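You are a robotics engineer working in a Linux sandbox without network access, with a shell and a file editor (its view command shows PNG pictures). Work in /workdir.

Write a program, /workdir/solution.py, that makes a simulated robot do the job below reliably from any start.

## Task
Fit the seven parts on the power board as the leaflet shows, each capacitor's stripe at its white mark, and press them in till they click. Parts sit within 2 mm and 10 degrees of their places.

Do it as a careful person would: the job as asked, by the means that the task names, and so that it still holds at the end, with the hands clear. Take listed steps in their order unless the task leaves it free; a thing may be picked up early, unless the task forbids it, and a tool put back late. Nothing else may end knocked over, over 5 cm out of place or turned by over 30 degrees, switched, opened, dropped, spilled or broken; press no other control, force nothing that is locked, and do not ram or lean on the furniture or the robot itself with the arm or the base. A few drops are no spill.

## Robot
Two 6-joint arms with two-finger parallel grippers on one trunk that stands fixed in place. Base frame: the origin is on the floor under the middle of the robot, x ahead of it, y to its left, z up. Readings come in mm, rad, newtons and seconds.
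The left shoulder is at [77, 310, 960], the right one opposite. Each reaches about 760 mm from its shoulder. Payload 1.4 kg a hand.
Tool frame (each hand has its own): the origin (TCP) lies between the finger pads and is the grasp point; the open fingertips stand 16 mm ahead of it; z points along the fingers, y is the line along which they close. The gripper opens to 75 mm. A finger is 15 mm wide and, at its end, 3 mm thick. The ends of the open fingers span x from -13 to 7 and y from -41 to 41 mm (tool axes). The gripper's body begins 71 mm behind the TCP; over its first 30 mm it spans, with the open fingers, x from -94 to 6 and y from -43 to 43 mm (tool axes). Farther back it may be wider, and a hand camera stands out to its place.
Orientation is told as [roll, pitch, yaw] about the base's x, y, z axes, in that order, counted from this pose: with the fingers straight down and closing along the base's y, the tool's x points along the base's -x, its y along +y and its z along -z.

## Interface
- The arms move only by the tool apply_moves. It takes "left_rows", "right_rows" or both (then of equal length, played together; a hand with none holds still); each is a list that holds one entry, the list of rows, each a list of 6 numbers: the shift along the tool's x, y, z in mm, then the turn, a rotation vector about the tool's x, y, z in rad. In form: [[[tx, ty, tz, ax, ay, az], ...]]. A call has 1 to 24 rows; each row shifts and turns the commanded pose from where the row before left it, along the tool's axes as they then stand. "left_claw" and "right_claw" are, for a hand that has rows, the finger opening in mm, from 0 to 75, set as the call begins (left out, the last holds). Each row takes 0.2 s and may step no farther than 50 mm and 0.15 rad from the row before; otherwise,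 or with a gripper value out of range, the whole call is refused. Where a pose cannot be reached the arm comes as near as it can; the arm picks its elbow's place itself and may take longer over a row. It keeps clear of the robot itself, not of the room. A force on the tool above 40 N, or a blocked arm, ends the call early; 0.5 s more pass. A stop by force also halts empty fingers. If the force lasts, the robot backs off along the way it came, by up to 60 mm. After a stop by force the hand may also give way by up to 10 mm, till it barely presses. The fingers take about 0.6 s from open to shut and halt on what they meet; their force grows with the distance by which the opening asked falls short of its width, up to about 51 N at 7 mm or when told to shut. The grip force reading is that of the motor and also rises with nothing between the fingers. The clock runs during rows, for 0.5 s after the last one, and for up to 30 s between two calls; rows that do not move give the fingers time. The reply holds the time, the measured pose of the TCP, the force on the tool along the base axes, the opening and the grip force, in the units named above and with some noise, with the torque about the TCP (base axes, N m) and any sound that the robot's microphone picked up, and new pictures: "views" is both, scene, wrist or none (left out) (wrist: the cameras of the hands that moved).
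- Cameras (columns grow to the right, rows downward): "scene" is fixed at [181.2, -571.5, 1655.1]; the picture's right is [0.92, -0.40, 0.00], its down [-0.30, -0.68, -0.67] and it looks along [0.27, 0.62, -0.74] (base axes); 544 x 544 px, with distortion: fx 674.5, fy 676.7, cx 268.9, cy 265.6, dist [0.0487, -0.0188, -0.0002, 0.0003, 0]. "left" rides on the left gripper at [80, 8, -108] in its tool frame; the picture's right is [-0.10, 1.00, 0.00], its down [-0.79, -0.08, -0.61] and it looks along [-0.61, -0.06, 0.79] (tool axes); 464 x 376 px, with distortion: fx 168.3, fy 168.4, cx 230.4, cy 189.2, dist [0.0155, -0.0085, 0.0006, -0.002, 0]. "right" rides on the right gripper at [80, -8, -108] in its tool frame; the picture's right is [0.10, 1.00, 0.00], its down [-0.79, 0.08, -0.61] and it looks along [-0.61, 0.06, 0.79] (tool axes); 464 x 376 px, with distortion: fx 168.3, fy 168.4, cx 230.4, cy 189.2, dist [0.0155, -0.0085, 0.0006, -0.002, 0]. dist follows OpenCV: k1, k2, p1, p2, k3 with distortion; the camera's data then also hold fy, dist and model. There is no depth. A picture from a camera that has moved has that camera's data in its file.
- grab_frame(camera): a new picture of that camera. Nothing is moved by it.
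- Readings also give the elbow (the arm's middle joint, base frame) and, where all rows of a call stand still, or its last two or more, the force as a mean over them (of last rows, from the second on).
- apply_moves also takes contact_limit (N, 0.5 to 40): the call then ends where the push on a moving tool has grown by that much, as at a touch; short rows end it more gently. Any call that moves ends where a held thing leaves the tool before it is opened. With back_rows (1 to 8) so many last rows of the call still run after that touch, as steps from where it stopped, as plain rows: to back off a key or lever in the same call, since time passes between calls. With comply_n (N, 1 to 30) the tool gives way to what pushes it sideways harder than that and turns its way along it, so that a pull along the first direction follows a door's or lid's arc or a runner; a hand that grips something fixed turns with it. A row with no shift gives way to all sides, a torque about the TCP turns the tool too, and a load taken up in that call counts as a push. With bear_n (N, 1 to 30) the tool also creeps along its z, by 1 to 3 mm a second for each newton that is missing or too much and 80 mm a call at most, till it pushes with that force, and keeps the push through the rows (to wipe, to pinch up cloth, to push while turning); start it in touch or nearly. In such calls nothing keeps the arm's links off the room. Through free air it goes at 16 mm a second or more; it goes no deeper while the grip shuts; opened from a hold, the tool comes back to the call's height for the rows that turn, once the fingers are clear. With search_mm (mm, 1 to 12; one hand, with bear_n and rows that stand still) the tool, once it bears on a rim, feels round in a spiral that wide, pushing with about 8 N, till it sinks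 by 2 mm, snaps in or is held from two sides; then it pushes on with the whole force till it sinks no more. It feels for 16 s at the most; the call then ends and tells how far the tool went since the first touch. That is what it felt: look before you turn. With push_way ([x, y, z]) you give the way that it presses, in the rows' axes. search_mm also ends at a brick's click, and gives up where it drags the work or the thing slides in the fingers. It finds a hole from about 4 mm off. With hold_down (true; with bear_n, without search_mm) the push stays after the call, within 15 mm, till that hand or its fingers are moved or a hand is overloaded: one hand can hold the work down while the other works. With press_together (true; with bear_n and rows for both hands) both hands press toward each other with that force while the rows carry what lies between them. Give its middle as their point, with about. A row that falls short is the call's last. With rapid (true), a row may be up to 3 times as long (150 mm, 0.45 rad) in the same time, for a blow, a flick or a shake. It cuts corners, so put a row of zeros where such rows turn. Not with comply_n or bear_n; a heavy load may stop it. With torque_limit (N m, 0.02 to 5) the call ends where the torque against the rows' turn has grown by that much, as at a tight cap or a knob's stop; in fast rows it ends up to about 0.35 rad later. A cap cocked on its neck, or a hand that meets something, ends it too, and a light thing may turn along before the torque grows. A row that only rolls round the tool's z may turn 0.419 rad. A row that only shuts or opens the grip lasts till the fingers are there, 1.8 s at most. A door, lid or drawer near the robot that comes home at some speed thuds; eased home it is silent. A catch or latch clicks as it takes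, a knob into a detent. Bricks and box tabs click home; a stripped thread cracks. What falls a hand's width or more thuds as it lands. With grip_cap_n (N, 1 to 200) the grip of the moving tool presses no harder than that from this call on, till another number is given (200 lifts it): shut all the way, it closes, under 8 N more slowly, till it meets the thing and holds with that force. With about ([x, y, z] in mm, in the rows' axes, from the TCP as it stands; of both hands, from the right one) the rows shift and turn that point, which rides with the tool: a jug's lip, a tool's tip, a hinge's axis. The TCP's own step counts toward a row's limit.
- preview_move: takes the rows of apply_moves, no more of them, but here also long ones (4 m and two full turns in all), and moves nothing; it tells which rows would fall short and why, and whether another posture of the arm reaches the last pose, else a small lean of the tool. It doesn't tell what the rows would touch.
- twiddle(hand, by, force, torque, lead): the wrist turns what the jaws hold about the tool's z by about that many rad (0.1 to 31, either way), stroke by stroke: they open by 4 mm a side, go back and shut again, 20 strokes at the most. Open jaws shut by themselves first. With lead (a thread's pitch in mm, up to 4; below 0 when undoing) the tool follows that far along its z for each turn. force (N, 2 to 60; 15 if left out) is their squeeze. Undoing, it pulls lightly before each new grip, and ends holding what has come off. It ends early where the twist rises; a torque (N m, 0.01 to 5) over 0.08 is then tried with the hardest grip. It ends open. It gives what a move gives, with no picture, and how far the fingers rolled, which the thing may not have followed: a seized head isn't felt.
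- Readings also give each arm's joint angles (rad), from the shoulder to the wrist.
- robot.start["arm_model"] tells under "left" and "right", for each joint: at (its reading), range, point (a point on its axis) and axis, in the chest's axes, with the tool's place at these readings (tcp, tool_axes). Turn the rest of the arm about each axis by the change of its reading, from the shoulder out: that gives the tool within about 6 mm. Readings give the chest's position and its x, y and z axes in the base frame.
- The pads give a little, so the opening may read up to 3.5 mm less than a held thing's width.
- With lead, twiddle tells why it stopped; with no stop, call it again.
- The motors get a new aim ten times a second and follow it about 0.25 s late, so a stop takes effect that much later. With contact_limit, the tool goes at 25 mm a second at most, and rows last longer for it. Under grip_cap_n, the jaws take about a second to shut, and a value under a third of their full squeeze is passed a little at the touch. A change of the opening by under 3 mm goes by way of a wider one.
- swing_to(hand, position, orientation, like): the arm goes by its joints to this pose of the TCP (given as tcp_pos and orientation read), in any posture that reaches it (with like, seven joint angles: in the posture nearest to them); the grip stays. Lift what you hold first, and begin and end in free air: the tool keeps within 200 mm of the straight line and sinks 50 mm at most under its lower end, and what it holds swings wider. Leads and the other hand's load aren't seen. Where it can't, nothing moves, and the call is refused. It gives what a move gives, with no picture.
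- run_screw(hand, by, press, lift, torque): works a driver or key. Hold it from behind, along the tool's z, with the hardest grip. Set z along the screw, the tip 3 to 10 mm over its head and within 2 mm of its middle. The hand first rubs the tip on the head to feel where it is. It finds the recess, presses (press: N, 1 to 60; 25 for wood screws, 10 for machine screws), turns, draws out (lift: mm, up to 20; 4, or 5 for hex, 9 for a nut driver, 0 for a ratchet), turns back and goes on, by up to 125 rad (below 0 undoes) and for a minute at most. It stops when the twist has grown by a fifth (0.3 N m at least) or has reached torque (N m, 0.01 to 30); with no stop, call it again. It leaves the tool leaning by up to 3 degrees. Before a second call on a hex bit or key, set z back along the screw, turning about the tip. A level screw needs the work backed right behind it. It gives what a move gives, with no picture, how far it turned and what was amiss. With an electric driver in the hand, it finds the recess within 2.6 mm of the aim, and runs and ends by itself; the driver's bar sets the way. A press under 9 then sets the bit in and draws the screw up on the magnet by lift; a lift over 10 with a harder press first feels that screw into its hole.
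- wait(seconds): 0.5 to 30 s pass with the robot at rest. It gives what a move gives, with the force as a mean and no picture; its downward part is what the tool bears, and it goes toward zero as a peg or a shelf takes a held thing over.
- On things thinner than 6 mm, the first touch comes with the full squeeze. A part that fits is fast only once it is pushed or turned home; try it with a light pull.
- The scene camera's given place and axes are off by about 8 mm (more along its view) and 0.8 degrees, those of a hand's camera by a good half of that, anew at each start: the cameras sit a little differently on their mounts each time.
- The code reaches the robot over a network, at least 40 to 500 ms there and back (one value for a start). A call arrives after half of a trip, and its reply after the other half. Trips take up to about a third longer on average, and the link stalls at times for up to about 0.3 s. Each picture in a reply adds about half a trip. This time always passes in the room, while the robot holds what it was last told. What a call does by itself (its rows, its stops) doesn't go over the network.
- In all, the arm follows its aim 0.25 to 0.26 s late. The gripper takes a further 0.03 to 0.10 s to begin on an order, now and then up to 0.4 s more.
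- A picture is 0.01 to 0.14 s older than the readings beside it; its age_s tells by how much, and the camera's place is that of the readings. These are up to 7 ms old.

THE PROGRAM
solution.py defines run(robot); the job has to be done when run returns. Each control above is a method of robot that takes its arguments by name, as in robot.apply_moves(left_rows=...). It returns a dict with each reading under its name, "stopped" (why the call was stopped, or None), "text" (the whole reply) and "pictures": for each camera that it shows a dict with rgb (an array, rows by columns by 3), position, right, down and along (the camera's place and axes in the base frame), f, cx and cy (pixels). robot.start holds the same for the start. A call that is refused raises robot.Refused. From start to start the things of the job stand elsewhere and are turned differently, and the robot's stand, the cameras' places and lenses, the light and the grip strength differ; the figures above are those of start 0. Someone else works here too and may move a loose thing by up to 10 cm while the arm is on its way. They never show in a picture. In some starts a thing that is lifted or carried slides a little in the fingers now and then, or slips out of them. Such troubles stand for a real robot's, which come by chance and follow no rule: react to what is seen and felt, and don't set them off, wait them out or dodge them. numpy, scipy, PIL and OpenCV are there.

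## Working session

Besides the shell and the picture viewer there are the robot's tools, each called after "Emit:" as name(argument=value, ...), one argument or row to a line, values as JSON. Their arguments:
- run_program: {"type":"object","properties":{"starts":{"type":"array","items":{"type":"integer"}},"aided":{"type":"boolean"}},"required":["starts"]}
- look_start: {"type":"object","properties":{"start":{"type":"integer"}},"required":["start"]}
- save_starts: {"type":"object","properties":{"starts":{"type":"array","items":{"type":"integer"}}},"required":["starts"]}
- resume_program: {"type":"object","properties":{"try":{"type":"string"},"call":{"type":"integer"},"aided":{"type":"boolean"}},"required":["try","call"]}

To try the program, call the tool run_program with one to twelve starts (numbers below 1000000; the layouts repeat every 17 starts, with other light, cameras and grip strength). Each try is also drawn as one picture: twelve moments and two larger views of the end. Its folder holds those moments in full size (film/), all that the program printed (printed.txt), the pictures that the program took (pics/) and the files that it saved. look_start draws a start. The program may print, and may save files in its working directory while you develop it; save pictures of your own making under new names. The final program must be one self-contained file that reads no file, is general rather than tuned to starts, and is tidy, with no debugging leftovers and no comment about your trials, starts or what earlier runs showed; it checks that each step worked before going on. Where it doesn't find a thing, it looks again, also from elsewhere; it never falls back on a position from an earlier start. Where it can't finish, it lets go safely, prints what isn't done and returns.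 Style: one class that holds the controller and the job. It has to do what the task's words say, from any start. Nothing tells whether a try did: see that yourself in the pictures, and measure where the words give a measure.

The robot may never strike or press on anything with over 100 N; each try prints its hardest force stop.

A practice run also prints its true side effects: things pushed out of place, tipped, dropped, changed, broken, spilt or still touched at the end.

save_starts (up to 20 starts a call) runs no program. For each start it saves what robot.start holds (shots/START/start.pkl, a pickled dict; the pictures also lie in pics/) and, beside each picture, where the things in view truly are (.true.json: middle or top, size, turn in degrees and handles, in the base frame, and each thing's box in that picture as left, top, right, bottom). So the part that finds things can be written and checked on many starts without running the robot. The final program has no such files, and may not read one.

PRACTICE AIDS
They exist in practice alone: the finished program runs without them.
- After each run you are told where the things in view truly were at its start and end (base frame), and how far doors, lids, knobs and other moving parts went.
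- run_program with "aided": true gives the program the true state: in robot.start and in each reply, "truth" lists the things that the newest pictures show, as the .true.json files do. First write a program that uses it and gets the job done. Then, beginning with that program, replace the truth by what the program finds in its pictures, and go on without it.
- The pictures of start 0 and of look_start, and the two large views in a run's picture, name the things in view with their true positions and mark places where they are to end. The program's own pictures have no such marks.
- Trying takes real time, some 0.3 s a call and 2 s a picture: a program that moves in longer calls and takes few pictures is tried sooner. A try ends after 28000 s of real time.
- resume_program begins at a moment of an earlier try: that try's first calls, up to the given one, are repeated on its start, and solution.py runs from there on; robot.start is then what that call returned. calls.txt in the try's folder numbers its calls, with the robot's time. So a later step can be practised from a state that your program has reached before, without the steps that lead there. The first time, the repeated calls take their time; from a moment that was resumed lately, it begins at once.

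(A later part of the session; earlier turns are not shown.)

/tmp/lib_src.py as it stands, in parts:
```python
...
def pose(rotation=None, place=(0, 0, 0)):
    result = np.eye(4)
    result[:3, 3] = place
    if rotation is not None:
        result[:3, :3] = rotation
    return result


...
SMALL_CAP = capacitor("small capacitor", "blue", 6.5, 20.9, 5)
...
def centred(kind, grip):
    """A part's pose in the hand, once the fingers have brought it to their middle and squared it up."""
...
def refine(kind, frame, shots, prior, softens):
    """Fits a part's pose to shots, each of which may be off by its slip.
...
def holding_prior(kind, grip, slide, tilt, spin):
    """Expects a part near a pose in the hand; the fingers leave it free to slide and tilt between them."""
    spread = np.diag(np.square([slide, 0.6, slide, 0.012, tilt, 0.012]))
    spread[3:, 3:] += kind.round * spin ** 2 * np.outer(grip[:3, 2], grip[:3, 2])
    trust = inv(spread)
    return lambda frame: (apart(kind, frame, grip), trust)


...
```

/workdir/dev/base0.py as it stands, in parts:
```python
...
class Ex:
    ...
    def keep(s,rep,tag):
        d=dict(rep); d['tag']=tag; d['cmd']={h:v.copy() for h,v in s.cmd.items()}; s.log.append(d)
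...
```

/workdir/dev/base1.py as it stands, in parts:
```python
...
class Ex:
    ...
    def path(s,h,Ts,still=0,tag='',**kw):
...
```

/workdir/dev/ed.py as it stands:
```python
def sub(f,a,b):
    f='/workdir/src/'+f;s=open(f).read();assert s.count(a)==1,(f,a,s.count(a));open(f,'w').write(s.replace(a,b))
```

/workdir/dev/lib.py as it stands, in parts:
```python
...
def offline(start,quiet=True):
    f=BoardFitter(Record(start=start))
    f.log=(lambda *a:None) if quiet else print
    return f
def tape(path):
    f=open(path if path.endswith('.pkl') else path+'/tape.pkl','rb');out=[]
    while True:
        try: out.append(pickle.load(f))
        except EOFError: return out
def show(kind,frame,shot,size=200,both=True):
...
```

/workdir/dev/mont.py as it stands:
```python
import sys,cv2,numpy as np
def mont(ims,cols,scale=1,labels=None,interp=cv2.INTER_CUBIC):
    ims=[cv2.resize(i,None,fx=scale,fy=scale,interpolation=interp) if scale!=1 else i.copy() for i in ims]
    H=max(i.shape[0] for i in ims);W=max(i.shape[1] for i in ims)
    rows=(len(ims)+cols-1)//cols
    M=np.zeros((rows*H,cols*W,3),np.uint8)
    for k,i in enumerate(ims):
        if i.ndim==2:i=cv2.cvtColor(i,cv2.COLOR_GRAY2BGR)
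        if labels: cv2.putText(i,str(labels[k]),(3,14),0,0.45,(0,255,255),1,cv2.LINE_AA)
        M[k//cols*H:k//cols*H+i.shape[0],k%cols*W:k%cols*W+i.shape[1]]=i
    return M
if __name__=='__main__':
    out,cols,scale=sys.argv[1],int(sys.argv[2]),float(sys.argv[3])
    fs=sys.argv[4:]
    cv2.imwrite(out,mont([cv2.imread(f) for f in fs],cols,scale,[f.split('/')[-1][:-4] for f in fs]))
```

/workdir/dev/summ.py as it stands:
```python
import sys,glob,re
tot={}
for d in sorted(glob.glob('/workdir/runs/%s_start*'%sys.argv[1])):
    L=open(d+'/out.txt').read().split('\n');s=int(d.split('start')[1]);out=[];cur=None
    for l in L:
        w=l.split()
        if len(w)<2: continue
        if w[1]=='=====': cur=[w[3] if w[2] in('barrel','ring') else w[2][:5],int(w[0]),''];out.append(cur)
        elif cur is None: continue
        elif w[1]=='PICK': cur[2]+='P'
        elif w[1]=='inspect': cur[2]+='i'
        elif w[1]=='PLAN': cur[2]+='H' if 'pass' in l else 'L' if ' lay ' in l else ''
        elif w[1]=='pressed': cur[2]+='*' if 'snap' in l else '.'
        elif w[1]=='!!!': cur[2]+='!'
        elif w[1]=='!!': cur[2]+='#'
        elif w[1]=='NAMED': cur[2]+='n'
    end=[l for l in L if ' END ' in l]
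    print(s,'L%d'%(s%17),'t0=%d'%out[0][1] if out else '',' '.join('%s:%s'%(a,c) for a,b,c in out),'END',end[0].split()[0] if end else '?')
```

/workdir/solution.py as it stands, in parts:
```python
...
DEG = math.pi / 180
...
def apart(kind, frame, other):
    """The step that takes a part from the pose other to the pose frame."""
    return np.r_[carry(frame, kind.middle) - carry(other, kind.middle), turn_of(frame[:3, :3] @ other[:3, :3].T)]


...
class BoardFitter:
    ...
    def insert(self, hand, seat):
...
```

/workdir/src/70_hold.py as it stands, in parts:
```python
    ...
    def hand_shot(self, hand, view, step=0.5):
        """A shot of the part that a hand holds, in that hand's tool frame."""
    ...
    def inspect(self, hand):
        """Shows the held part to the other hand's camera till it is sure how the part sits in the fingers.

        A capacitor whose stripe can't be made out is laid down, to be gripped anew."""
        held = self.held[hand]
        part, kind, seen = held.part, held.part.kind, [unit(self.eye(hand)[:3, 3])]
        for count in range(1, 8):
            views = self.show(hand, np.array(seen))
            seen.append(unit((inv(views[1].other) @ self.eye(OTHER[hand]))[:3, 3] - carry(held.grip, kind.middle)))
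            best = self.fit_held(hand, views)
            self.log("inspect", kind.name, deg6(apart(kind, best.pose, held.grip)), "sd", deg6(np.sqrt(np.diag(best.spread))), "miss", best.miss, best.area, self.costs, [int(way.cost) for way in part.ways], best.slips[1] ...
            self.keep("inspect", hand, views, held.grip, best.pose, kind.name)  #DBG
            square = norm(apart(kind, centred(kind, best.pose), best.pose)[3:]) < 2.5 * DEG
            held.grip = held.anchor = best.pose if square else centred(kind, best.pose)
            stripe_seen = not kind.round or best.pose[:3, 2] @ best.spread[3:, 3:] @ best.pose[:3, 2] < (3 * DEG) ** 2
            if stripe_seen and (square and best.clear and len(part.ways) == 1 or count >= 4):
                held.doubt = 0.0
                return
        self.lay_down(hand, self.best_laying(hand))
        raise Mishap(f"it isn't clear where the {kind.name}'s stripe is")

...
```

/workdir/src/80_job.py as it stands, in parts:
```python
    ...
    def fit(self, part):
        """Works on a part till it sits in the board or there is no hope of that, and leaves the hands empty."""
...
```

```bash
cd /workdir; grep -h inspect /tmp/f/t51_0.0right/out.txt /tmp/f/t51_60.0right/out.txt /tmp/f/t51_90.0right/out.txt | cut -c1-250; grep -n "def own_hand" -A14 src/*.py; cat dev/t50.py | head -40; grep -l "'inspect'" dev/*.py
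```

```text
191 inspect small capacitor [ 0.07 -0.11 -0.16 -0.67 -0.24 -0.18] sd [ 5.38  1.78  7.55 14.48 13.39  3.95] miss 0.02 1618 [-2335, -1987, -1268, -1518, -1416, -1586, -1543] [0] [0.95 0.4  0.24]  from [-0.28  0.23  0.93]
204 inspect small capacitor [-0.06 -0.08 -0.01  0.77  0.29 -0.04] sd [ 5.78  1.92  8.36 16.2  10.08  3.22] miss 0.02 1588 [-2203, -1880, -1638, -1654, -1511, -1520, -1495] [0] [ 0.52  0.52 -0.07]  from [0.48 0.1  0.87]
221 inspect small capacitor [  0.19   0.01  -0.22 -14.55   0.5    0.57] sd [ 5.92  2.07  8.34 28.71 18.14  6.  ] miss 0.23 1231 [-433, -188, -166, -223, -119, -158, -126] [0, 210, 245] [-0.03  0.87 -2.06]  from [ 0.09 -0.71  0.69]
240 inspect small capacitor [-0.11 -0.02  0.17 14.51 -0.51 -0.52] sd [ 5.43  1.83  8.19 10.11  5.82  3.22] miss 0.02 1516 [-1879, -1314, -1414, -1400, -1214, -1244, -1006, -1209, -1447] [0] [-0.78  0.54  0.29]  from [-0.79 -0.17  0.59]
260 inspect small capacitor [-0.11  0.1   0.2   0.15  0.09 -0.09] sd [ 4.78  1.7   6.69 11.22  6.68  4.13] miss 0.02 1407 [-2202, -1632, -1715, -1756, -1437, -1637, -1625] [0] [-0.58 -0.98 -0.06]  from [ 0.74 -0.33  0.59]
276 inspect small capacitor [-0.1  -0.06  0.14 -0.43 -0.11  0.13] sd [ 5.6   1.89  7.48 18.58  7.96  5.59] miss 0.02 1287 [-1310, -997, -668, -776, -665, -835, -879] [0] [ 0.17 -0.36 -0.31]  from [0.01 0.73 0.68]
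292 inspect small capacitor [ 0.03 -0.02 -0.08  1.22 -0.13  0.01] sd [ 5.59  1.93  7.59 18.34  9.8   5.69] miss 0.02 1254 [-1349, -957, -1007, -957, -878, -932, -1081] [0] [-0.15 -0.46  0.64]  from [0.63 0.76 0.16]
196 inspect small capacitor [-0.01 -0.17 -0.05  0.18  0.18 -0.23] sd [5.48 1.84 7.58 9.75 6.43 3.43] miss 0.02 1591 [-1820, -1344, -1372, -1072, -1196, -1294, -761] [0] [0.11 0.68 0.25]  from [-0.75  0.11  0.65]
221 inspect small capacitor [-0.21  0.01  0.19 -0.76 -0.2   0.  ] sd [ 5.65  1.9   7.57 14.35  6.3   5.37] miss 0.03 1173 [-1222, -854, -734, -541, -793, -814, -842] [0] [-0.28 -0.94  0.35]  from [0.39 0.86 0.33]
236 inspect small capacitor [ 0.25 -0.02 -0.16  0.51 -0.13  0.04] sd [ 5.68  1.97  8.16 18.04 10.82  5.56] miss 0.02 1307 [-1210, -905, -789, -564, -827, -816, -727] [0] [ 0.42  0.73 -0.52]  from [-0.29  0.49  0.82]
250 inspect small capacitor [ -0.1    0.     0.03 -11.71   0.5    0.06] sd [ 5.75  1.94  8.17 13.57 11.34  4.98] miss 0.09 1426 [-1377, -1007, -993, -717, -892, -957, -903] [0] [-0.27 -0.29 -0.43]  from [0.26 0.47 0.84]
265 inspect small capacitor [ 0.14 -0.08 -0.17 11.96 -0.23 -0.19] sd [ 4.73  1.64  6.57 17.77 13.11  5.62] miss 0.05 892 [-1212, -926, -696, -574, -797, -845, -828] [0] [ 0.33  0.06 -1.36]  from [-0.23  0.96  0.14]
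282 inspect small capacitor [-0.15  0.09  0.2  -0.33 -0.17  0.06] sd [ 5.97  1.84  7.66 11.58 10.79  3.85] miss 0.02 1652 [-2241, -1686, -1861, -1423, -1479, -1691, -947] [0] [ 0.13 -0.05  0.  ]  from [ 0.59 -0.02  0.81]
299 inspect small capacitor [ 0.17  0.01 -0.37  0.32 -0.09  0.03] sd [ 5.62  1.91  7.78 11.62 10.57  5.9 ] miss 0.02 1199 [-1521, -1064, -1204, -885, -1100, -1009, -1123] [0] [-0.76  1.14 -0.65]  from [0.87 0.48 0.11]
196 inspect small capacitor [ 0.04 -0.11 -0.14 -4.61  2.15 -0.29] sd [ 5.6   2.    7.82 32.64 11.56  5.82] miss 0.11 910 [-819, -519, -562, -501, -565, -560, -521] [0] [-1.62  0.79  0.93]  from [-0.67  0.65  0.37]
212 inspect small capacitor [-0.03 -0.11  0.03  4.75 -2.02 -0.01] sd [ 5.01  1.72  6.91 13.46 10.14  5.63] miss 0.02 1087 [-1350, -992, -698, -781, -962, -898, -666] [0] [ 0.58 -0.52 -0.34]  from [0.14 0.94 0.32]
223 inspect small capacitor [-0.25  0.1   0.51 -2.68 -2.7  -0.05] sd [ 5.05  1.75  6.93 23.22 13.61  5.57] miss 0.20 1081 [-694, -464, -391, -452, -548, -544, -655] [0, 38, 145, 150, 230, 241] [-2.9  -3.49 -0.94]  from [0.52 0.85 0.04]
243 inspect small capacitor [ 0.17 -0.06 -0.38  3.34  2.6   0.28] sd [ 5.62  2.01  7.73 20.05 10.59  4.84] miss 0.02 1376 [-1686, -1297, -1519, -1505, -1335, -1395, -1329, -1407, -1300, -1410, -1404, -1366] [0, 167] [ 0.36  0.91 -0.09]  from [-0.55  
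255 inspect small capacitor [  0.12   0.19   0.   -12.42  -2.93  -0.56] sd [ 5.78  1.97  7.92 21.25 14.04  5.45] miss 0.17 1468 [-1581, -1516, -1376, -1376, -1249, -1458, -1449, -739] [0, 65, 132, 205] [ 1.09 -0.06 -2.04]  from [0.18 0.44 0.88]
267 inspect small capacitor [ 0.3  -0.1  -0.38 10.03  2.63  0.75] sd [ 5.92  2.01  8.24 16.24  8.23  4.01] miss 0.05 1520 [-1971, -1879, -1802, -1564, -1515, -1602, -1670, -1695, -1688, -1692] [0, 91] [0.01 1.26 0.5 ]  from [0.9  0.06 0.44]
285 inspect small capacitor [-0.07 -0.13 -0.09  1.9   0.8  -0.32] sd [ 5.12  1.63  7.04 25.25 17.12  5.38] miss 0.02 730 [-1227, -1072, -950, -961, -842, -918, -854, -850] [0, 154] [ 2.01  1.05 -0.42]  from [-0.57  0.76 -0.32]
src/65_survey.py:3:    def own_hand(self, view, rays, grow=2.5, turned=np.eye(4)):
src/65_survey.py-4-        """Depth at which rays of a view meet its own hand."""
src/65_survey.py-5-        eye = self.eye(view.hand) @ turned
src/65_survey.py-6-        palm = slab("black", (-100, FLAT_X + grow), (-70, 70), (-100, PALM_Z + grow))
src/65_survey.py-7-        return np.minimum(finger_depth(rays, eye, view.opening, grow), cast([palm], rays, eye)[0])
src/65_survey.py-8-
src/65_survey.py-9-    def fixture_depth(self, camera, rays, names):
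src/65_survey.py-10-        """Depth at which a camera's rays meet one of these fixtures."""
src/65_survey.py-11-        depth = np.full(rays.shape[:2], np.inf, np.float32)
src/65_survey.py-12-        for box in (self.fixtures[name] for name in names if name in self.fixtures):
src/65_survey.py-13-            solid = slab("black", *np.c_[-box.half - 1.5, box.half + 1.5])
src/65_survey.py-14-            depth = np.minimum(depth, cast([solid], rays, box.back @ camera)[0])
src/65_survey.py-15-        return depth
src/65_survey.py-16-
src/65_survey.py-17-    def shows_fixtures(self, camera, rays, names):
from lib import *
TR=json.load(open('truth.json'))
for L in map(int,sys.argv[1:]):
    out,fix,board,unk=pickle.load(open(f'/tmp/fit{L}.pkl','rb'));f=offline(pickle.load(open(f'/workdir/shots/{L}/start.pkl','rb')))
    f.fixtures,f.board,f.unknowns=fix,board,unk
    for name,P,_,_ in out:
        p=next(p for p in f.parts if p.kind.name==name and p.pose is None);p.pose=P
    for p in f.parts:
        if p.pose is None: continue
        if p.pose[2,2]>.99 and p.kind is not JACK or os.environ.get("J") and p.kind is not JACK: p.pose=f.board@f.seats(p)[0];continue
        t=time.process_time();opt={h:f.pick_options(p,h) for h in SIDE};t1=time.process_time();plan=f.plan(p,opt);t2=time.process_time()
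        s=f'{L:2} {p.kind.name[:7]} t{np.degrees(np.arccos(p.pose[2,2])):3.0f} y{p.pose[2,1]:.1f} opts {[(len(c),round(float(c.min(initial=99)),1)) for g,c in opt.values()]} {t1-t:.1f}+{t2-t1:.1f}s '
        P=p.pose;p.pose=None
        if plan is None: s+='NO PLAN'
        else:
            h,g=plan.hand,plan.grasp;s+=f'{plan.cost:.1f} {h[0]} lean {np.degrees(np.arccos(-(P@g["tool"])[2,2])):.0f} w{g["width"]:.0f}a{g["area"]:.0f}'
            for k in range(4):
                G=np.array([grasp_of(p.kind,inv(g['tool']))]);t=time.process_time();pl=f.plan(p,{h:(G,np.zeros(1))})
                if pl is None: s+=' STUCK';break
                if pl.take is None: s+=f' | seat {pl.cost:.1f} lean {np.degrees(np.arccos(-g["tool"][2,2])):.0f}';break
                pc=f.passing_costs(h,g,np.array([pl.take]))[0];T=forward(h,pl.joints)
                h,g=OTHER[h],pl.take;s+=f' > {pl.cost:.1f} pass {pc:.1f} z{T[2,3]:.0f} w{g["width"]:.0f}a{g["area"]:.0f} {time.process_time()-t:.1f}s'
        print(s,flush=True);p.pose=f.board@f.seats(p)[0]
dev/lib.py
dev/summ.py
dev/t51.py
```

```bash
cd /workdir; python3 - <<'E'
import glob,re
import numpy as np
e=[]
for f in sorted(glob.glob('runs/01[7-9]_*/out.txt'))+sorted(glob.glob('runs/02[0-2]_*/out.txt')):
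    L=open(f).read().split('\n')
    for a,b in zip(L,L[1:]):
        m=re.match(r'(\d+) grip \w+ small capacitor .* yaw (\S+)/(\S+) tilt (\S+)/(\S+)',a)
        if m and 'CYCLE' in b: e.append(abs((float(m.group(2))-float(m.group(3))+180)%360-180))
print(len(e),np.bincount(np.array(e,int)))
E
grep -n "inspect" -B3 -A14 dev/summ.py | head -70
```

```text
89 [20 37 15  9  5  2  1]
8-        if w[1]=='=====': cur=[w[3] if w[2] in('barrel','ring') else w[2][:5],int(w[0]),''];out.append(cur)
9-        elif cur is None: continue
10-        elif w[1]=='PICK': cur[2]+='P'
11:        elif w[1]=='inspect': cur[2]+='i'
12-        elif w[1]=='PLAN': cur[2]+='H' if 'pass' in l else 'L' if ' lay ' in l else ''
13-        elif w[1]=='pressed': cur[2]+='*' if 'snap' in l else '.'
14-        elif w[1]=='!!!': cur[2]+='!'
15-        elif w[1]=='!!': cur[2]+='#'
16-        elif w[1]=='NAMED': cur[2]+='n'
17-    end=[l for l in L if ' END ' in l]
18-    print(s,'L%d'%(s%17),'t0=%d'%out[0][1] if out else '',' '.join('%s:%s'%(a,c) for a,b,c in out),'END',end[0].split()[0] if end else '?')
```

```bash
cd /workdir; cat > /tmp/v.py <<'E'
import sys; sys.path[:0]=['/workdir','/workdir/dev']
from lib import *
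f=offline(pickle.load(open('/workdir/shots/1/start.pkl','rb')))
ims=[]
for d,ns in (('/tmp/f/t51_0.0right',[0,2]),('/tmp/f/t51_60.0right',[3]),('/tmp/f/t51_90.0right',[4]),('/workdir/runs/022_start1803',[0,1,2])):
    K=[k for k in tape(d+'/keep.pkl') if k[0]=='inspect' and k[-1]=='small capacitor']
    for n in ns:
        _,_,f.unknowns,f.board,hand,views,g,p,name=K[n]
        f.held[hand]=Record(part=Record(kind=SMALL_CAP),grip=g)
        for v in views: v.lens=f.lens[v.hand]
        shots=[f.hand_shot(hand,v) for v in views]
        a=centred(SMALL_CAP,g);fit=refine(SMALL_CAP,a,shots,holding_prior(SMALL_CAP,a,1.4,.08,.4),(2,1,.5,0,0))
        ims+=show(SMALL_CAP,pose(None,fit.slips[1])@fit.pose,shots[1],250)
cv2.imwrite('/tmp/m.png',mont(ims,6))
E
python3 /tmp/v.py
```

```text
(no output)
```

View /tmp/m.png

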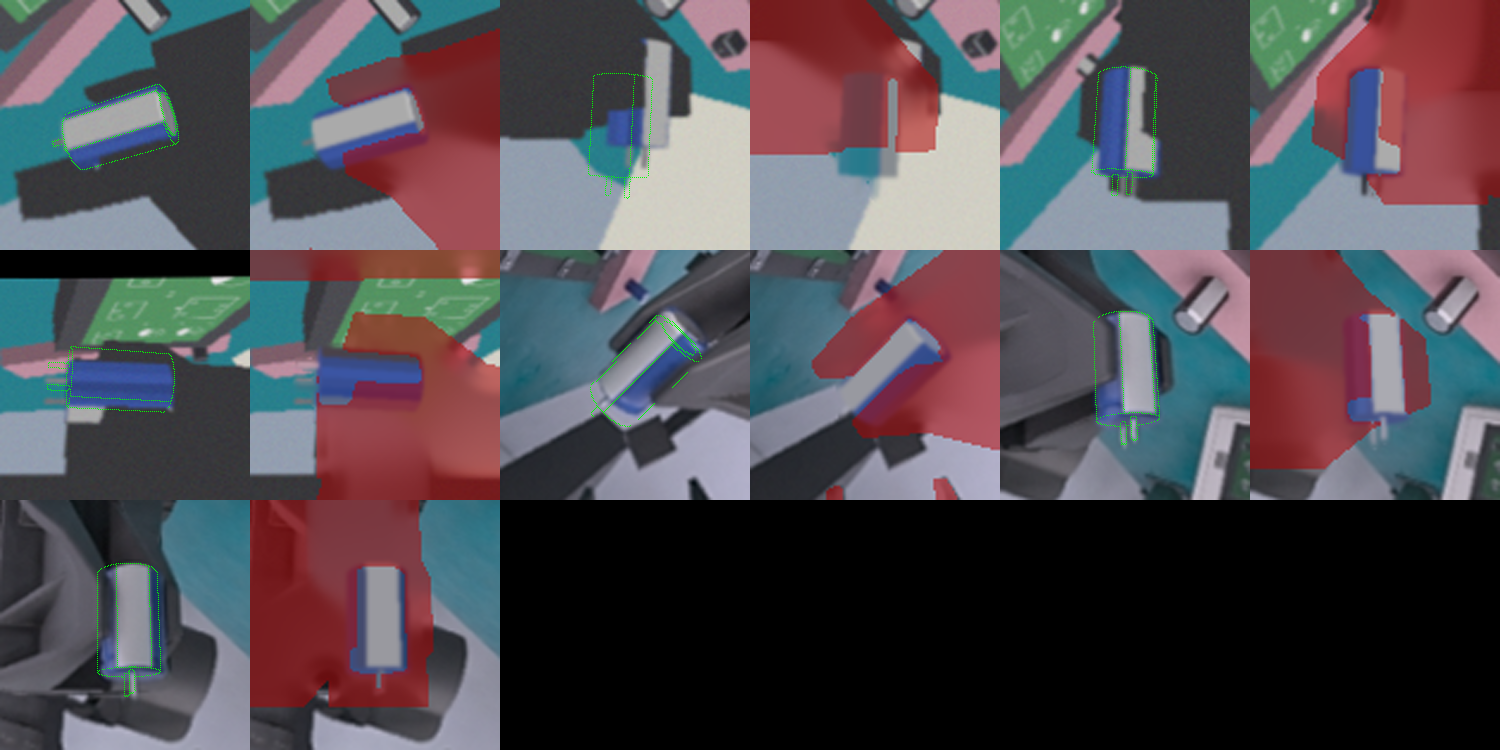

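```bash
cd /workdir; python3 - <<'E'
import sys; sys.path.insert(0,'/workdir/dev')
from ed import sub
f='70_hold.py'
sub(f,'''            square = norm(apart(kind, centred(kind, best.pose), best.pose)[3:]) < 2.5 * DEG
            held.grip = held.anchor = best.pose if square else centred(kind, best.pose)
            stripe_seen = not kind.round or best.pose[:3, 2] @ best.spread[3:, 3:] @ best.pose[:3, 2] < (3 * DEG) ** 2
''','''            axis, squared = best.pose[:3, 2], centred(kind, best.pose)
            agrees = count == 1 or abs(apart(kind, best.pose, held.grip)[3:] @ axis) < 9 * DEG
            stripe_seen = not kind.round or agrees and axis @ best.spread[3:, 3:] @ axis < (3 * DEG) ** 2
            square = norm(apart(kind, squared, best.pose)[3:]) < 2.5 * DEG
            held.grip = held.anchor = best.pose if square else squared
''')
E
python3 dev/build.py final; diff /tmp/solution_023.py solution.py; awk 'length>130' solution.py | wc -l
(OMP_NUM_THREADS=1 timeout 500 python3 dev/sim.py 1 4 > /tmp/a.txt 2>&1 &) ; SLIPS="smal:any heat:any" OMP_NUM_THREADS=1 timeout 500 python3 dev/sim.py 18 3; sleep 3; cat /tmp/a.txt
```

```text
2695 lines
2294,2295c2294,2297
<     def show(self, hand, side):
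<         """Turns a side of the held part, given in the tool's frame, to the other hand's camera. Gives both views."""
---
>     def show(self, hand, seen):
>         """Turns a new side of the held part, near its stripe if it has one, to the other hand's camera. Gives both views.
> 
>         seen holds the sides that have been looked at, in the tool's frame."""
2296a2299,2301
>         likeness = (seen @ SIDES.T).max(0)
>         side = SIDES[np.argmin(likeness + 2 * ramp(likeness, 0.78, 0.95) + 0.6 * SIDES[:, 1] ** 2
>                                + 4 * ramp(-SIDES[:, 2], 0.2, 0.8) + 2 * held.part.kind.round * SIDES @ held.grip[:3, 1])]
2313c2318
<                     + 0.5 * ramp(-near_fixture, -40, 0))
---
>                     + 0.5 * ramp(-near_fixture, -40, 0) + 2 * ramp(max(seen @ (way @ tool[:3, :3])), 0.85, 0.97))
2324a2330,2347
>     def fit_held(self, hand, views):
>         """The best fit of the held part to these views, among all the ways in which it may be turned."""
>         held = self.held[hand]
>         part, kind = held.part, held.part.kind
>         shots, fits = [self.hand_shot(hand, view) for view in views], []
>         ways = part.ways + [Record(turn=twin, cost=SURE) for twin in kind.twins]
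>         for way, lean in itertools.product(ways, (0, -0.25, 0.25) if held.doubt >= 1 else [0]):
>             anchor = held.grip @ way.turn
>             if (way is ways[0] or not lean) and pinch_of(kind, anchor).width == held.width:
>                 anchor = centred(kind, anchor)
>                 prior = holding_prior(kind, anchor, 0.8 + 2 * held.doubt, 0.02 + 0.2 * held.doubt, 0.4)
>                 fits.append(refine(kind, nudged(kind, anchor, lean * np.eye(6)[4]), shots, prior, (2, 1, 0.5, 0, 0)))
>                 fits[-1].way = way
>         clarity = min(0.18 / min(fits, key=lambda fit: fit.cost).miss, 1) ** 2
>         for fit in fits:
>             fit.cost, fit.clear = clarity * fit.cost + fit.way.cost, clarity > 0.45
>         return weigh(part, fits)
> 
2326c2349,2351
<         """Shows the held part to the other hand's camera till it is sure how the part sits in the fingers."""
---
>         """Shows the held part to the other hand's camera till it is sure how the part sits in the fingers.
> 
>         A capacitor whose stripe can't be made out is laid down, to be gripped anew."""
2329,2332c2354,2355
<         for _ in range(4):
<             ratings = ((SIDES @ np.transpose(seen)).max(1) + 0.6 * SIDES[:, 1] ** 2 + 4 * ramp(-SIDES[:, 2], 0.2, 0.8)
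<                        + 2 * kind.round * SIDES @ held.grip[:3, 1])
<             views = self.show(hand, SIDES[ratings.argmin()])
---
>         for count in range(1, 8):
>             views = self.show(hand, np.array(seen))
2334,2354c2357,2367
<             shots, fits = [self.hand_shot(hand, view) for view in views], []
<             ways = part.ways + [Record(turn=twin, cost=SURE) for twin in kind.twins]
<             for way, lean in itertools.product(ways, (0, -0.25, 0.25) if held.doubt >= 1 else [0]):
<                 anchor = held.grip @ way.turn
<                 hold = pinch_of(kind, anchor)
<                 if (way is ways[0] or not lean) and hold.width == held.width:
<                     anchor = centred(kind, anchor)
<                     prior = holding_prior(kind, anchor, 0.8 + 2 * held.doubt, 0.02 + 0.2 * held.doubt, 0.4)
<                     fits.append(refine(kind, nudged(kind, anchor, lean * np.eye(6)[4]), shots, prior, (2, 1, 0.5, 0, 0)))
<                     fits[-1].way = way
<             clarity = min(0.18 / min(fits, key=lambda fit: fit.cost).miss, 1) ** 2
<             for fit in fits:
<                 fit.cost = clarity * fit.cost + fit.way.cost
<             best = weigh(part, fits)
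<             held.grip = held.anchor = best.pose
<             stripe_seen = not kind.round or best.pose[:3, 2] @ best.spread[3:, 3:] @ best.pose[:3, 2] < (3 * DEG) ** 2
<             if stripe_seen and clarity > 0.45 and len(part.ways) == 1:
<                 break
<         if not stripe_seen:
<             raise Mishap(f"the {kind.name}'s stripe isn't to be seen")
<         held.doubt = 0.0
---
>             best = self.fit_held(hand, views)
>             axis, squared = best.pose[:3, 2], centred(kind, best.pose)
>             agrees = count == 1 or abs(apart(kind, best.pose, held.grip)[3:] @ axis) < 9 * DEG
>             stripe_seen = not kind.round or agrees and axis @ best.spread[3:, 3:] @ axis < (3 * DEG) ** 2
>             square = norm(apart(kind, squared, best.pose)[3:]) < 2.5 * DEG
>             held.grip = held.anchor = best.pose if square else squared
>             if stripe_seen and (square and best.clear and len(part.ways) == 1 or count >= 4):
>                 held.doubt = 0.0
>                 return
>         self.lay_down(hand, self.best_laying(hand))
>         raise Mishap(f"it isn't clear where the {kind.name}'s stripe is")
2668c2681
<             for part in self.parts * 2:
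---
>             for part in [part for part in self.parts for _ in range(2)] + self.parts:
0
Setback: the small capacitor slipped out of the right hand.
Setback: the heat sink slipped out of the left hand.
All seven parts sit in the board.
18 234 calls 94 pics clock 663 cpu 51 snapped 7 [(304, 'SLIP', 'small capacitor', [385.0, 71.0, 0.0], 760.0), (510, 'SLIP', 'heat sink', [532.0, 169.0, 0.0], 776.0)]
Setback: the small capacitor slipped out of the right hand.
Setback: the heat sink slipped out of the left hand.
All seven parts sit in the board.
3 242 calls 98 pics clock 710 cpu 65 snapped 7 [(317, 'SLIP', 'small capacitor', [443.0, -213.0, 0.0], 760.0), (544, 'SLIP', 'heat sink', [425.0, 267.0, 0.0], 776.0)]
All seven parts sit in the board.
1 213 calls 84 pics clock 609 cpu 45 snapped 7 [(375, 'DROP', 'small capacitor', 0, [314.0, 10.0, 767.0]), (485, 'HIT', 'left small capacitor', np.float64(-1.8)), (601, 'HIT', 'right large capacitor', np.float64(-1.3))]
All seven parts sit in the board.
4 183 calls 73 pics clock 535 cpu 51 snapped 7 [(472, 'HIT', 'left heat sink', np.float64(-1.8))]
```

```bash
cd /workdir; cp solution.py /tmp/solution_024.py; rm -rf /tmp/src_024; cp -r src /tmp/src_024; md5sum solution.py; grep -c DBG solution.py
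```

```text
defde28870613beec8e7a5943f209bec  solution.py
0
```

Emit:
run_program(
  starts=[2007,2013,2014,2015,2016,2017,2019,2021,2023,2024,2025,2026],
)

```text
start 2007: the program ran to its end; ended at 822 s after 283 calls; force stops 0; side effects: none; picture: runs/024_start2007/film.png
truly, at the start (base frame, mm): barrel jack middle [504.0, -186.0, 779.0], turned -68.0 degrees; ring choke middle [425.0, 163.0, 782.0], turned -66.0 degrees; small capacitor middle [366.0, -240.0, 785.0], turned -68.0 degrees; small capacitor middle [391.0, -148.0, 767.0], turned -1.0 degrees; transformer middle [459.0, 156.0, 786.0], turned -78.0 degrees; heat sink middle [517.0, 168.0, 788.0], turned -78.0 degrees; large capacitor middle [454.0, -205.0, 790.0], turned -158.0 degrees; right parts block middle [436.0, -213.0, 768.0], turned -68.0 degrees; left parts block middle [459.0, 156.0, 768.0], turned -78.0 degrees; power board leaflet middle [685.0, -85.0, 893.0], turned -92.0 degrees
truly, at the end (base frame, mm): barrel jack middle [402.0, -102.0, 793.0], turned -92.0 degrees; ring choke middle [404.0, -7.0, 800.0], turned 91.0 degrees; small capacitor middle [459.0, -94.0, 799.0], turned -86.0 degrees; small capacitor middle [432.0, -94.0, 799.0], turned -91.0 degrees; transformer middle [450.0, -50.0, 800.0], turned -91.0 degrees; heat sink middle [404.0, -53.0, 802.0], turned -88.0 degrees; large capacitor middle [450.0, -6.0, 804.0], turned -88.0 degrees; right parts block middle [435.0, -213.0, 768.0], turned -68.0 degrees; left parts block middle [459.0, 156.0, 768.0], turned -77.0 degrees
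Setback: the heat sink slipped out of the left hand.
All seven parts sit in the board.

start 2013: the program ran to its end; ended at 1082 s after 342 calls; force stops 0; side effects: none; picture: runs/024_start2013/film.png
truly, at the start (base frame, mm): barrel jack middle [467.0, -93.0, 768.0], turned 10.0 degrees; ring choke middle [264.0, 241.0, 782.0], turned 153.0 degrees; small capacitor middle [346.0, -154.0, 785.0], turned -80.0 degrees; small capacitor middle [391.0, -159.0, 782.0], turned -125.0 degrees; transformer middle [314.0, 241.0, 786.0], turned -100.0 degrees; heat sink middle [373.0, 231.0, 788.0], turned -100.0 degrees; large capacitor middle [440.0, -138.0, 790.0], turned -170.0 degrees; right parts block middle [420.0, -141.0, 768.0], turned -80.0 degrees; left parts block middle [314.0, 241.0, 768.0], turned -100.0 degrees; power board leaflet middle [668.0, 130.0, 893.0], turned -96.0 degrees
truly, at the end (base frame, mm): barrel jack middle [402.0, -2.0, 793.0], turned -92.0 degrees; ring choke middle [404.0, 93.0, 800.0], turned -91.0 degrees; small capacitor middle [432.0, 6.0, 799.0], turned -89.0 degrees; small capacitor middle [459.0, 6.0, 799.0], turned -90.0 degrees; transformer middle [450.0, 50.0, 800.0], turned -89.0 degrees; heat sink middle [404.0, 47.0, 802.0], turned -90.0 degrees; large capacitor middle [450.0, 94.0, 804.0], turned -90.0 degrees; left parts block middle [314.0, 241.0, 768.0], turned -100.0 degrees; right parts block middle [420.0, -141.0, 768.0], turned -80.0 degrees
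Setback: no hand gets at the barrel jack.
Setback: the left hand's fingers missed the barrel jack.
Setback: the barrel jack slipped out of the right hand.
All seven parts sit in the board.

start 2014: the program ran to its end; ended at 720 s after 241 calls; force stops 0; side effects: none; picture: runs/024_start2014/film.png
truly, at the start (base frame, mm): barrel jack middle [465.0, -184.0, 779.0], turned -67.0 degrees; ring choke middle [386.0, 153.0, 786.0], turned -90.0 degrees; small capacitor middle [341.0, -245.0, 782.0], turned 113.0 degrees; small capacitor middle [370.0, -223.0, 785.0], turned 23.0 degrees; transformer middle [441.0, 153.0, 786.0], turned -90.0 degrees; heat sink middle [501.0, 143.0, 783.0], turned -117.0 degrees; large capacitor middle [416.0, -204.0, 790.0], turned -157.0 degrees; left parts block middle [441.0, 153.0, 768.0], turned -90.0 degrees; right parts block middle [398.0, -211.0, 768.0], turned -67.0 degrees
truly, at the end (base frame, mm): barrel jack middle [402.0, -52.0, 793.0], turned -87.0 degrees; ring choke middle [404.0, 43.0, 800.0], turned -89.0 degrees; small capacitor middle [459.0, -44.0, 799.0], turned -94.0 degrees; small capacitor middle [432.0, -44.0, 799.0], turned -91.0 degrees; transformer middle [450.0, 0.0, 800.0], turned -90.0 degrees; heat sink middle [404.0, -3.0, 802.0], turned -90.0 degrees; large capacitor middle [450.0, 44.0, 804.0], turned -91.0 degrees; right parts block middle [398.0, -212.0, 768.0], turned -67.0 degrees; left parts block middle [441.0, 153.0, 768.0], turned -90.0 degrees
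All seven parts sit in the board.

start 2015: the program ran to its end; ended at 984 s after 336 calls; force stops 0; side effects: none; picture: runs/024_start2015/film.png
truly, at the start (base frame, mm): barrel jack middle [496.0, -263.0, 783.0], turned -138.0 degrees; ring choke middle [458.0, 200.0, 786.0], turned -75.0 degrees; small capacitor middle [360.0, -177.0, 785.0], turned -116.0 degrees; small capacitor middle [401.0, -197.0, 785.0], turned -26.0 degrees; transformer middle [511.0, 214.0, 786.0], turned -75.0 degrees; heat sink middle [569.0, 230.0, 788.0], turned -75.0 degrees; large capacitor middle [446.0, -219.0, 790.0], turned 154.0 degrees; right parts block middle [428.0, -210.0, 768.0], turned -116.0 degrees; left parts block middle [511.0, 214.0, 768.0], turned -75.0 degrees
truly, at the end (base frame, mm): barrel jack middle [502.0, -102.0, 793.0], turned -90.0 degrees; ring choke middle [504.0, -7.0, 800.0], turned -88.0 degrees; small capacitor middle [559.0, -94.0, 799.0], turned -88.0 degrees; small capacitor middle [532.0, -94.0, 799.0], turned -91.0 degrees; transformer middle [550.0, -50.0, 800.0], turned -89.0 degrees; heat sink middle [504.0, -53.0, 802.0], turned -89.0 degrees; large capacitor middle [550.0, -6.0, 804.0], turned -91.0 degrees; right parts block middle [427.0, -210.0, 768.0], turned -116.0 degrees; left parts block middle [510.0, 214.0, 768.0], turned -75.0 degrees
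Setback: the barrel jack slipped out of the right hand.
All seven parts sit in the board.

start 2016: the program ran to its end; ended at 650 s after 240 calls; force stops 0; side effects: none; picture: runs/024_start2016/film.png
truly, at the start (base frame, mm): barrel jack middle [451.0, -186.0, 779.0], turned -65.0 degrees; ring choke middle [347.0, 213.0, 786.0], turned -60.0 degrees; small capacitor middle [317.0, -248.0, 785.0], turned -65.0 degrees; small capacitor middle [358.0, -229.0, 785.0], turned 25.0 degrees; transformer middle [394.0, 240.0, 786.0], turned -61.0 degrees; heat sink middle [421.0, 254.0, 783.0], turned -177.0 degrees; large capacitor middle [454.0, -258.0, 771.0], turned 97.0 degrees; right parts block middle [385.0, -216.0, 768.0], turned -65.0 degrees; left parts block middle [394.0, 241.0, 768.0], turned -60.0 degrees; power board leaflet middle [667.0, 23.0, 893.0], turned -90.0 degrees
truly, at the end (base frame, mm): barrel jack middle [402.0, -2.0, 793.0], turned -92.0 degrees; ring choke middle [404.0, 93.0, 800.0], turned -92.0 degrees; small capacitor middle [459.0, 6.0, 799.0], turned -88.0 degrees; small capacitor middle [432.0, 6.0, 799.0], turned -91.0 degrees; transformer middle [450.0, 50.0, 800.0], turned -90.0 degrees; heat sink middle [404.0, 47.0, 802.0], turned -88.0 degrees; large capacitor middle [450.0, 94.0, 804.0], turned -91.0 degrees; left parts block middle [394.0, 241.0, 768.0], turned -60.0 degrees; right parts block middle [384.0, -215.0, 768.0], turned -66.0 degrees
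Setback: it isn't clear how the heat sink lies.
All seven parts sit in the board.

start 2017: the program ran to its end; ended at 1099 s after 362 calls; force stops 0; side effects: none; picture: runs/024_start2017/film.png
truly, at the start (base frame, mm): barrel jack middle [642.0, -187.0, 783.0], turned 24.0 degrees; ring choke middle [354.0, 227.0, 782.0], turned -171.0 degrees; small capacitor middle [496.0, -172.0, 785.0], turned -94.0 degrees; small capacitor middle [541.0, -175.0, 785.0], turned -4.0 degrees; transformer middle [427.0, 262.0, 786.0], turned -63.0 degrees; heat sink middle [480.0, 289.0, 788.0], turned -63.0 degrees; large capacitor middle [590.0, -179.0, 790.0], turned 176.0 degrees; left parts block middle [427.0, 262.0, 768.0], turned -63.0 degrees
truly, at the end (base frame, mm): barrel jack middle [452.0, -2.0, 793.0], turned -89.0 degrees; ring choke middle [454.0, 93.0, 800.0], turned -90.0 degrees; small capacitor middle [509.0, 6.0, 799.0], turned -91.0 degrees; small capacitor middle [482.0, 6.0, 799.0], turned -95.0 degrees; transformer middle [500.0, 50.0, 800.0], turned -88.0 degrees; heat sink middle [454.0, 47.0, 802.0], turned -90.0 degrees; large capacitor middle [500.0, 94.0, 804.0], turned -91.0 degrees; left parts block middle [427.0, 262.0, 768.0], turned -63.0 degrees; right parts block middle [570.0, -178.0, 768.0], turned -94.0 degrees
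Setback: the barrel jack has shifted in the fingers.
Setback: the small capacitor doesn't go into its holes.
All seven parts sit in the board.

start 2019: the program ran to its end; ended at 1041 s after 320 calls; force stops 0; side effects: none; picture: runs/024_start2019/film.png
truly, at the start (base frame, mm): barrel jack middle [651.0, -208.0, 779.0], turned -118.0 degrees; ring choke middle [344.0, 281.0, 782.0], turned 24.0 degrees; small capacitor middle [520.0, -138.0, 785.0], turned -118.0 degrees; small capacitor middle [560.0, -160.0, 785.0], turned -28.0 degrees; transformer middle [397.0, 293.0, 786.0], turned -75.0 degrees; heat sink middle [501.0, 376.0, 769.0], turned -113.0 degrees; large capacitor middle [570.0, -215.0, 779.0], turned 68.0 degrees; left parts block middle [397.0, 293.0, 768.0], turned -75.0 degrees; power board leaflet middle [695.0, 154.0, 893.0], turned -89.0 degrees
truly, at the end (base frame, mm): barrel jack middle [452.0, -2.0, 793.0], turned -88.0 degrees; ring choke middle [454.0, 93.0, 800.0], turned -90.0 degrees; small capacitor middle [482.0, 6.0, 799.0], turned -87.0 degrees; small capacitor middle [509.0, 6.0, 799.0], turned -88.0 degrees; transformer middle [500.0, 50.0, 800.0], turned -89.0 degrees; heat sink middle [454.0, 47.0, 802.0], turned -92.0 degrees; large capacitor middle [500.0, 94.0, 804.0], turned -91.0 degrees; left parts block middle [397.0, 293.0, 768.0], turned -75.0 degrees; right parts block middle [586.0, -174.0, 768.0], turned -118.0 degrees
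Setback: it isn't clear how the barrel jack lies.
Setback: it isn't clear how the barrel jack lies.
Setback: the right hand's fingers missed the ring choke.
All seven parts sit in the board.

start 2021: the program ran to its end; ended at 777 s after 279 calls; force stops 0; side effects: none; picture: runs/024_start2021/film.png
truly, at the start (base frame, mm): barrel jack middle [614.0, -239.0, 768.0], turned -159.0 degrees; ring choke middle [375.0, 261.0, 786.0], turned -58.0 degrees; small capacitor middle [460.0, -243.0, 785.0], turned -69.0 degrees; small capacitor middle [523.0, -225.0, 782.0], turned -154.0 degrees; transformer middle [421.0, 291.0, 786.0], turned -58.0 degrees; heat sink middle [486.0, 361.0, 783.0], turned 9.0 degrees; large capacitor middle [548.0, -209.0, 790.0], turned -159.0 degrees; left parts block middle [421.0, 291.0, 768.0], turned -58.0 degrees; right parts block middle [530.0, -216.0, 768.0], turned -69.0 degrees
truly, at the end (base frame, mm): barrel jack middle [502.0, -2.0, 793.0], turned -91.0 degrees; ring choke middle [504.0, 93.0, 800.0], turned -90.0 degrees; small capacitor middle [532.0, 6.0, 799.0], turned -92.0 degrees; small capacitor middle [559.0, 6.0, 799.0], turned -89.0 degrees; transformer middle [550.0, 50.0, 800.0], turned -90.0 degrees; heat sink middle [504.0, 47.0, 802.0], turned -91.0 degrees; large capacitor middle [550.0, 94.0, 804.0], turned -90.0 degrees; left parts block middle [421.0, 290.0, 768.0], turned -58.0 degrees; right parts block middle [528.0, -216.0, 768.0], turned -69.0 degrees
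Setback: it isn't clear how the ring choke lies.
Setback: it isn't clear how the ring choke lies.
All seven parts sit in the board.

start 2023: the program ran to its end; ended at 1010 s after 323 calls; force stops 0; side effects: none; picture: runs/024_start2023/film.png
truly, at the start (base frame, mm): barrel jack middle [505.0, -135.0, 779.0], turned -86.0 degrees; ring choke middle [361.0, 237.0, 782.0], turned 45.0 degrees; small capacitor middle [361.0, -101.0, 773.0], turned -94.0 degrees; small capacitor middle [402.0, -142.0, 785.0], turned 4.0 degrees; transformer middle [446.0, 256.0, 786.0], turned -70.0 degrees; heat sink middle [528.0, 220.0, 768.0], turned -111.0 degrees; large capacitor middle [452.0, -138.0, 790.0], turned -176.0 degrees; left parts block middle [446.0, 256.0, 768.0], turned -70.0 degrees; right parts block middle [432.0, -140.0, 768.0], turned -86.0 degrees
truly, at the end (base frame, mm): barrel jack middle [452.0, -52.0, 793.0], turned -89.0 degrees; ring choke middle [454.0, 43.0, 800.0], turned -91.0 degrees; small capacitor middle [509.0, -44.0, 799.0], turned -89.0 degrees; small capacitor middle [482.0, -44.0, 799.0], turned -88.0 degrees; transformer middle [500.0, 0.0, 800.0], turned -88.0 degrees; heat sink middle [454.0, -3.0, 802.0], turned -88.0 degrees; large capacitor middle [500.0, 44.0, 804.0], turned -93.0 degrees; left parts block middle [446.0, 256.0, 768.0], turned -70.0 degrees; right parts block middle [432.0, -139.0, 768.0], turned -86.0 degrees
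Setback: the ring choke slipped out of the left hand.
Setback: the transformer has shifted in the fingers.
All seven parts sit in the board.

start 2024: the program ran to its end; ended at 745 s after 261 calls; force stops 0; side effects: none; picture: runs/024_start2024/film.png
truly, at the start (base frame, mm): barrel jack middle [504.0, -186.0, 779.0], turned -68.0 degrees; ring choke middle [425.0, 163.0, 782.0], turned -66.0 degrees; small capacitor middle [366.0, -240.0, 785.0], turned -68.0 degrees; small capacitor middle [391.0, -148.0, 767.0], turned -1.0 degrees; transformer middle [459.0, 156.0, 786.0], turned -78.0 degrees; heat sink middle [517.0, 168.0, 788.0], turned -78.0 degrees; large capacitor middle [454.0, -205.0, 790.0], turned -158.0 degrees; right parts block middle [436.0, -213.0, 768.0], turned -68.0 degrees; left parts block middle [459.0, 156.0, 768.0], turned -78.0 degrees; power board leaflet middle [685.0, -85.0, 893.0], turned -92.0 degrees; clear blister tray middle [630.0, 650.0, 830.0], turned 90.0 degrees
truly, at the end (base frame, mm): barrel jack middle [402.0, -102.0, 793.0], turned -91.0 degrees; ring choke middle [404.0, -7.0, 800.0], turned 91.0 degrees; small capacitor middle [432.0, -94.0, 799.0], turned -89.0 degrees; small capacitor middle [459.0, -94.0, 799.0], turned -90.0 degrees; transformer middle [450.0, -50.0, 800.0], turned -89.0 degrees; heat sink middle [404.0, -53.0, 802.0], turned -88.0 degrees; large capacitor middle [450.0, -6.0, 804.0], turned -91.0 degrees; right parts block middle [435.0, -213.0, 768.0], turned -68.0 degrees; left parts block middle [459.0, 156.0, 768.0], turned -78.0 degrees
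Setback: the small capacitor slipped out of the right hand.
All seven parts sit in the board.

start 2025: the program ran to its end; ended at 1020 s after 330 calls; force stops 0; side effects: none; picture: runs/024_start2025/film.png
truly, at the start (base frame, mm): barrel jack middle [510.0, -281.0, 767.0], turned -157.0 degrees; ring choke middle [523.0, 291.0, 766.0], turned 35.0 degrees; small capacitor middle [355.0, -269.0, 785.0], turned -72.0 degrees; small capacitor middle [398.0, -255.0, 785.0], turned 18.0 degrees; transformer middle [554.0, 209.0, 786.0], turned -110.0 degrees; heat sink middle [633.0, 166.0, 783.0], turned -173.0 degrees; large capacitor middle [445.0, -239.0, 790.0], turned -162.0 degrees; right parts block middle [426.0, -245.0, 768.0], turned -72.0 degrees; left parts block middle [554.0, 209.0, 768.0], turned -110.0 degrees
truly, at the end (base frame, mm): barrel jack middle [502.0, -102.0, 793.0], turned -89.0 degrees; ring choke middle [504.0, -7.0, 800.0], turned 91.0 degrees; small capacitor middle [559.0, -94.0, 799.0], turned -90.0 degrees; small capacitor middle [532.0, -94.0, 799.0], turned -91.0 degrees; transformer middle [550.0, -50.0, 800.0], turned -89.0 degrees; heat sink middle [504.0, -53.0, 802.0], turned -92.0 degrees; large capacitor middle [550.0, -6.0, 804.0], turned -91.0 degrees; right parts block middle [425.0, -246.0, 768.0], turned -72.0 degrees; left parts block middle [554.0, 209.0, 768.0], turned -110.0 degrees
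Setback: it isn't clear how the heat sink lies.
Setback: it isn't clear how the heat sink lies.
All seven parts sit in the board.

start 2026: the program ran to its end; ended at 1355 s after 444 calls; force stops 0; side effects: none; picture: runs/024_start2026/film.png
truly, at the start (base frame, mm): barrel jack middle [548.0, -123.0, 779.0], turned -70.0 degrees; ring choke middle [289.0, 302.0, 766.0], turned 76.0 degrees; small capacitor middle [409.0, -174.0, 785.0], turned -70.0 degrees; small capacitor middle [451.0, -158.0, 785.0], turned 20.0 degrees; transformer middle [377.0, 259.0, 786.0], turned -79.0 degrees; heat sink middle [436.0, 271.0, 788.0], turned -79.0 degrees; large capacitor middle [498.0, -141.0, 790.0], turned -160.0 degrees; left parts block middle [377.0, 259.0, 768.0], turned -79.0 degrees; right parts block middle [479.0, -148.0, 768.0], turned -70.0 degrees; power board leaflet middle [660.0, 178.0, 893.0], turned -73.0 degrees
truly, at the end (base frame, mm): barrel jack middle [452.0, -2.0, 793.0], turned -89.0 degrees; ring choke middle [454.0, 93.0, 800.0], turned -89.0 degrees; small capacitor middle [509.0, 6.0, 799.0], turned -91.0 degrees; small capacitor middle [482.0, 6.0, 799.0], turned -89.0 degrees; transformer middle [500.0, 50.0, 800.0], turned -91.0 degrees; heat sink middle [454.0, 47.0, 802.0], turned -88.0 degrees; large capacitor middle [500.0, 94.0, 804.0], turned -90.0 degrees; left parts block middle [377.0, 259.0, 768.0], turned -79.0 degrees; right parts block middle [479.0, -148.0, 768.0], turned -70.0 degrees
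Setback: the barrel jack doesn't go into its holes.
Setback: the heat sink doesn't go into its holes.
All seven parts sit in the board.
```

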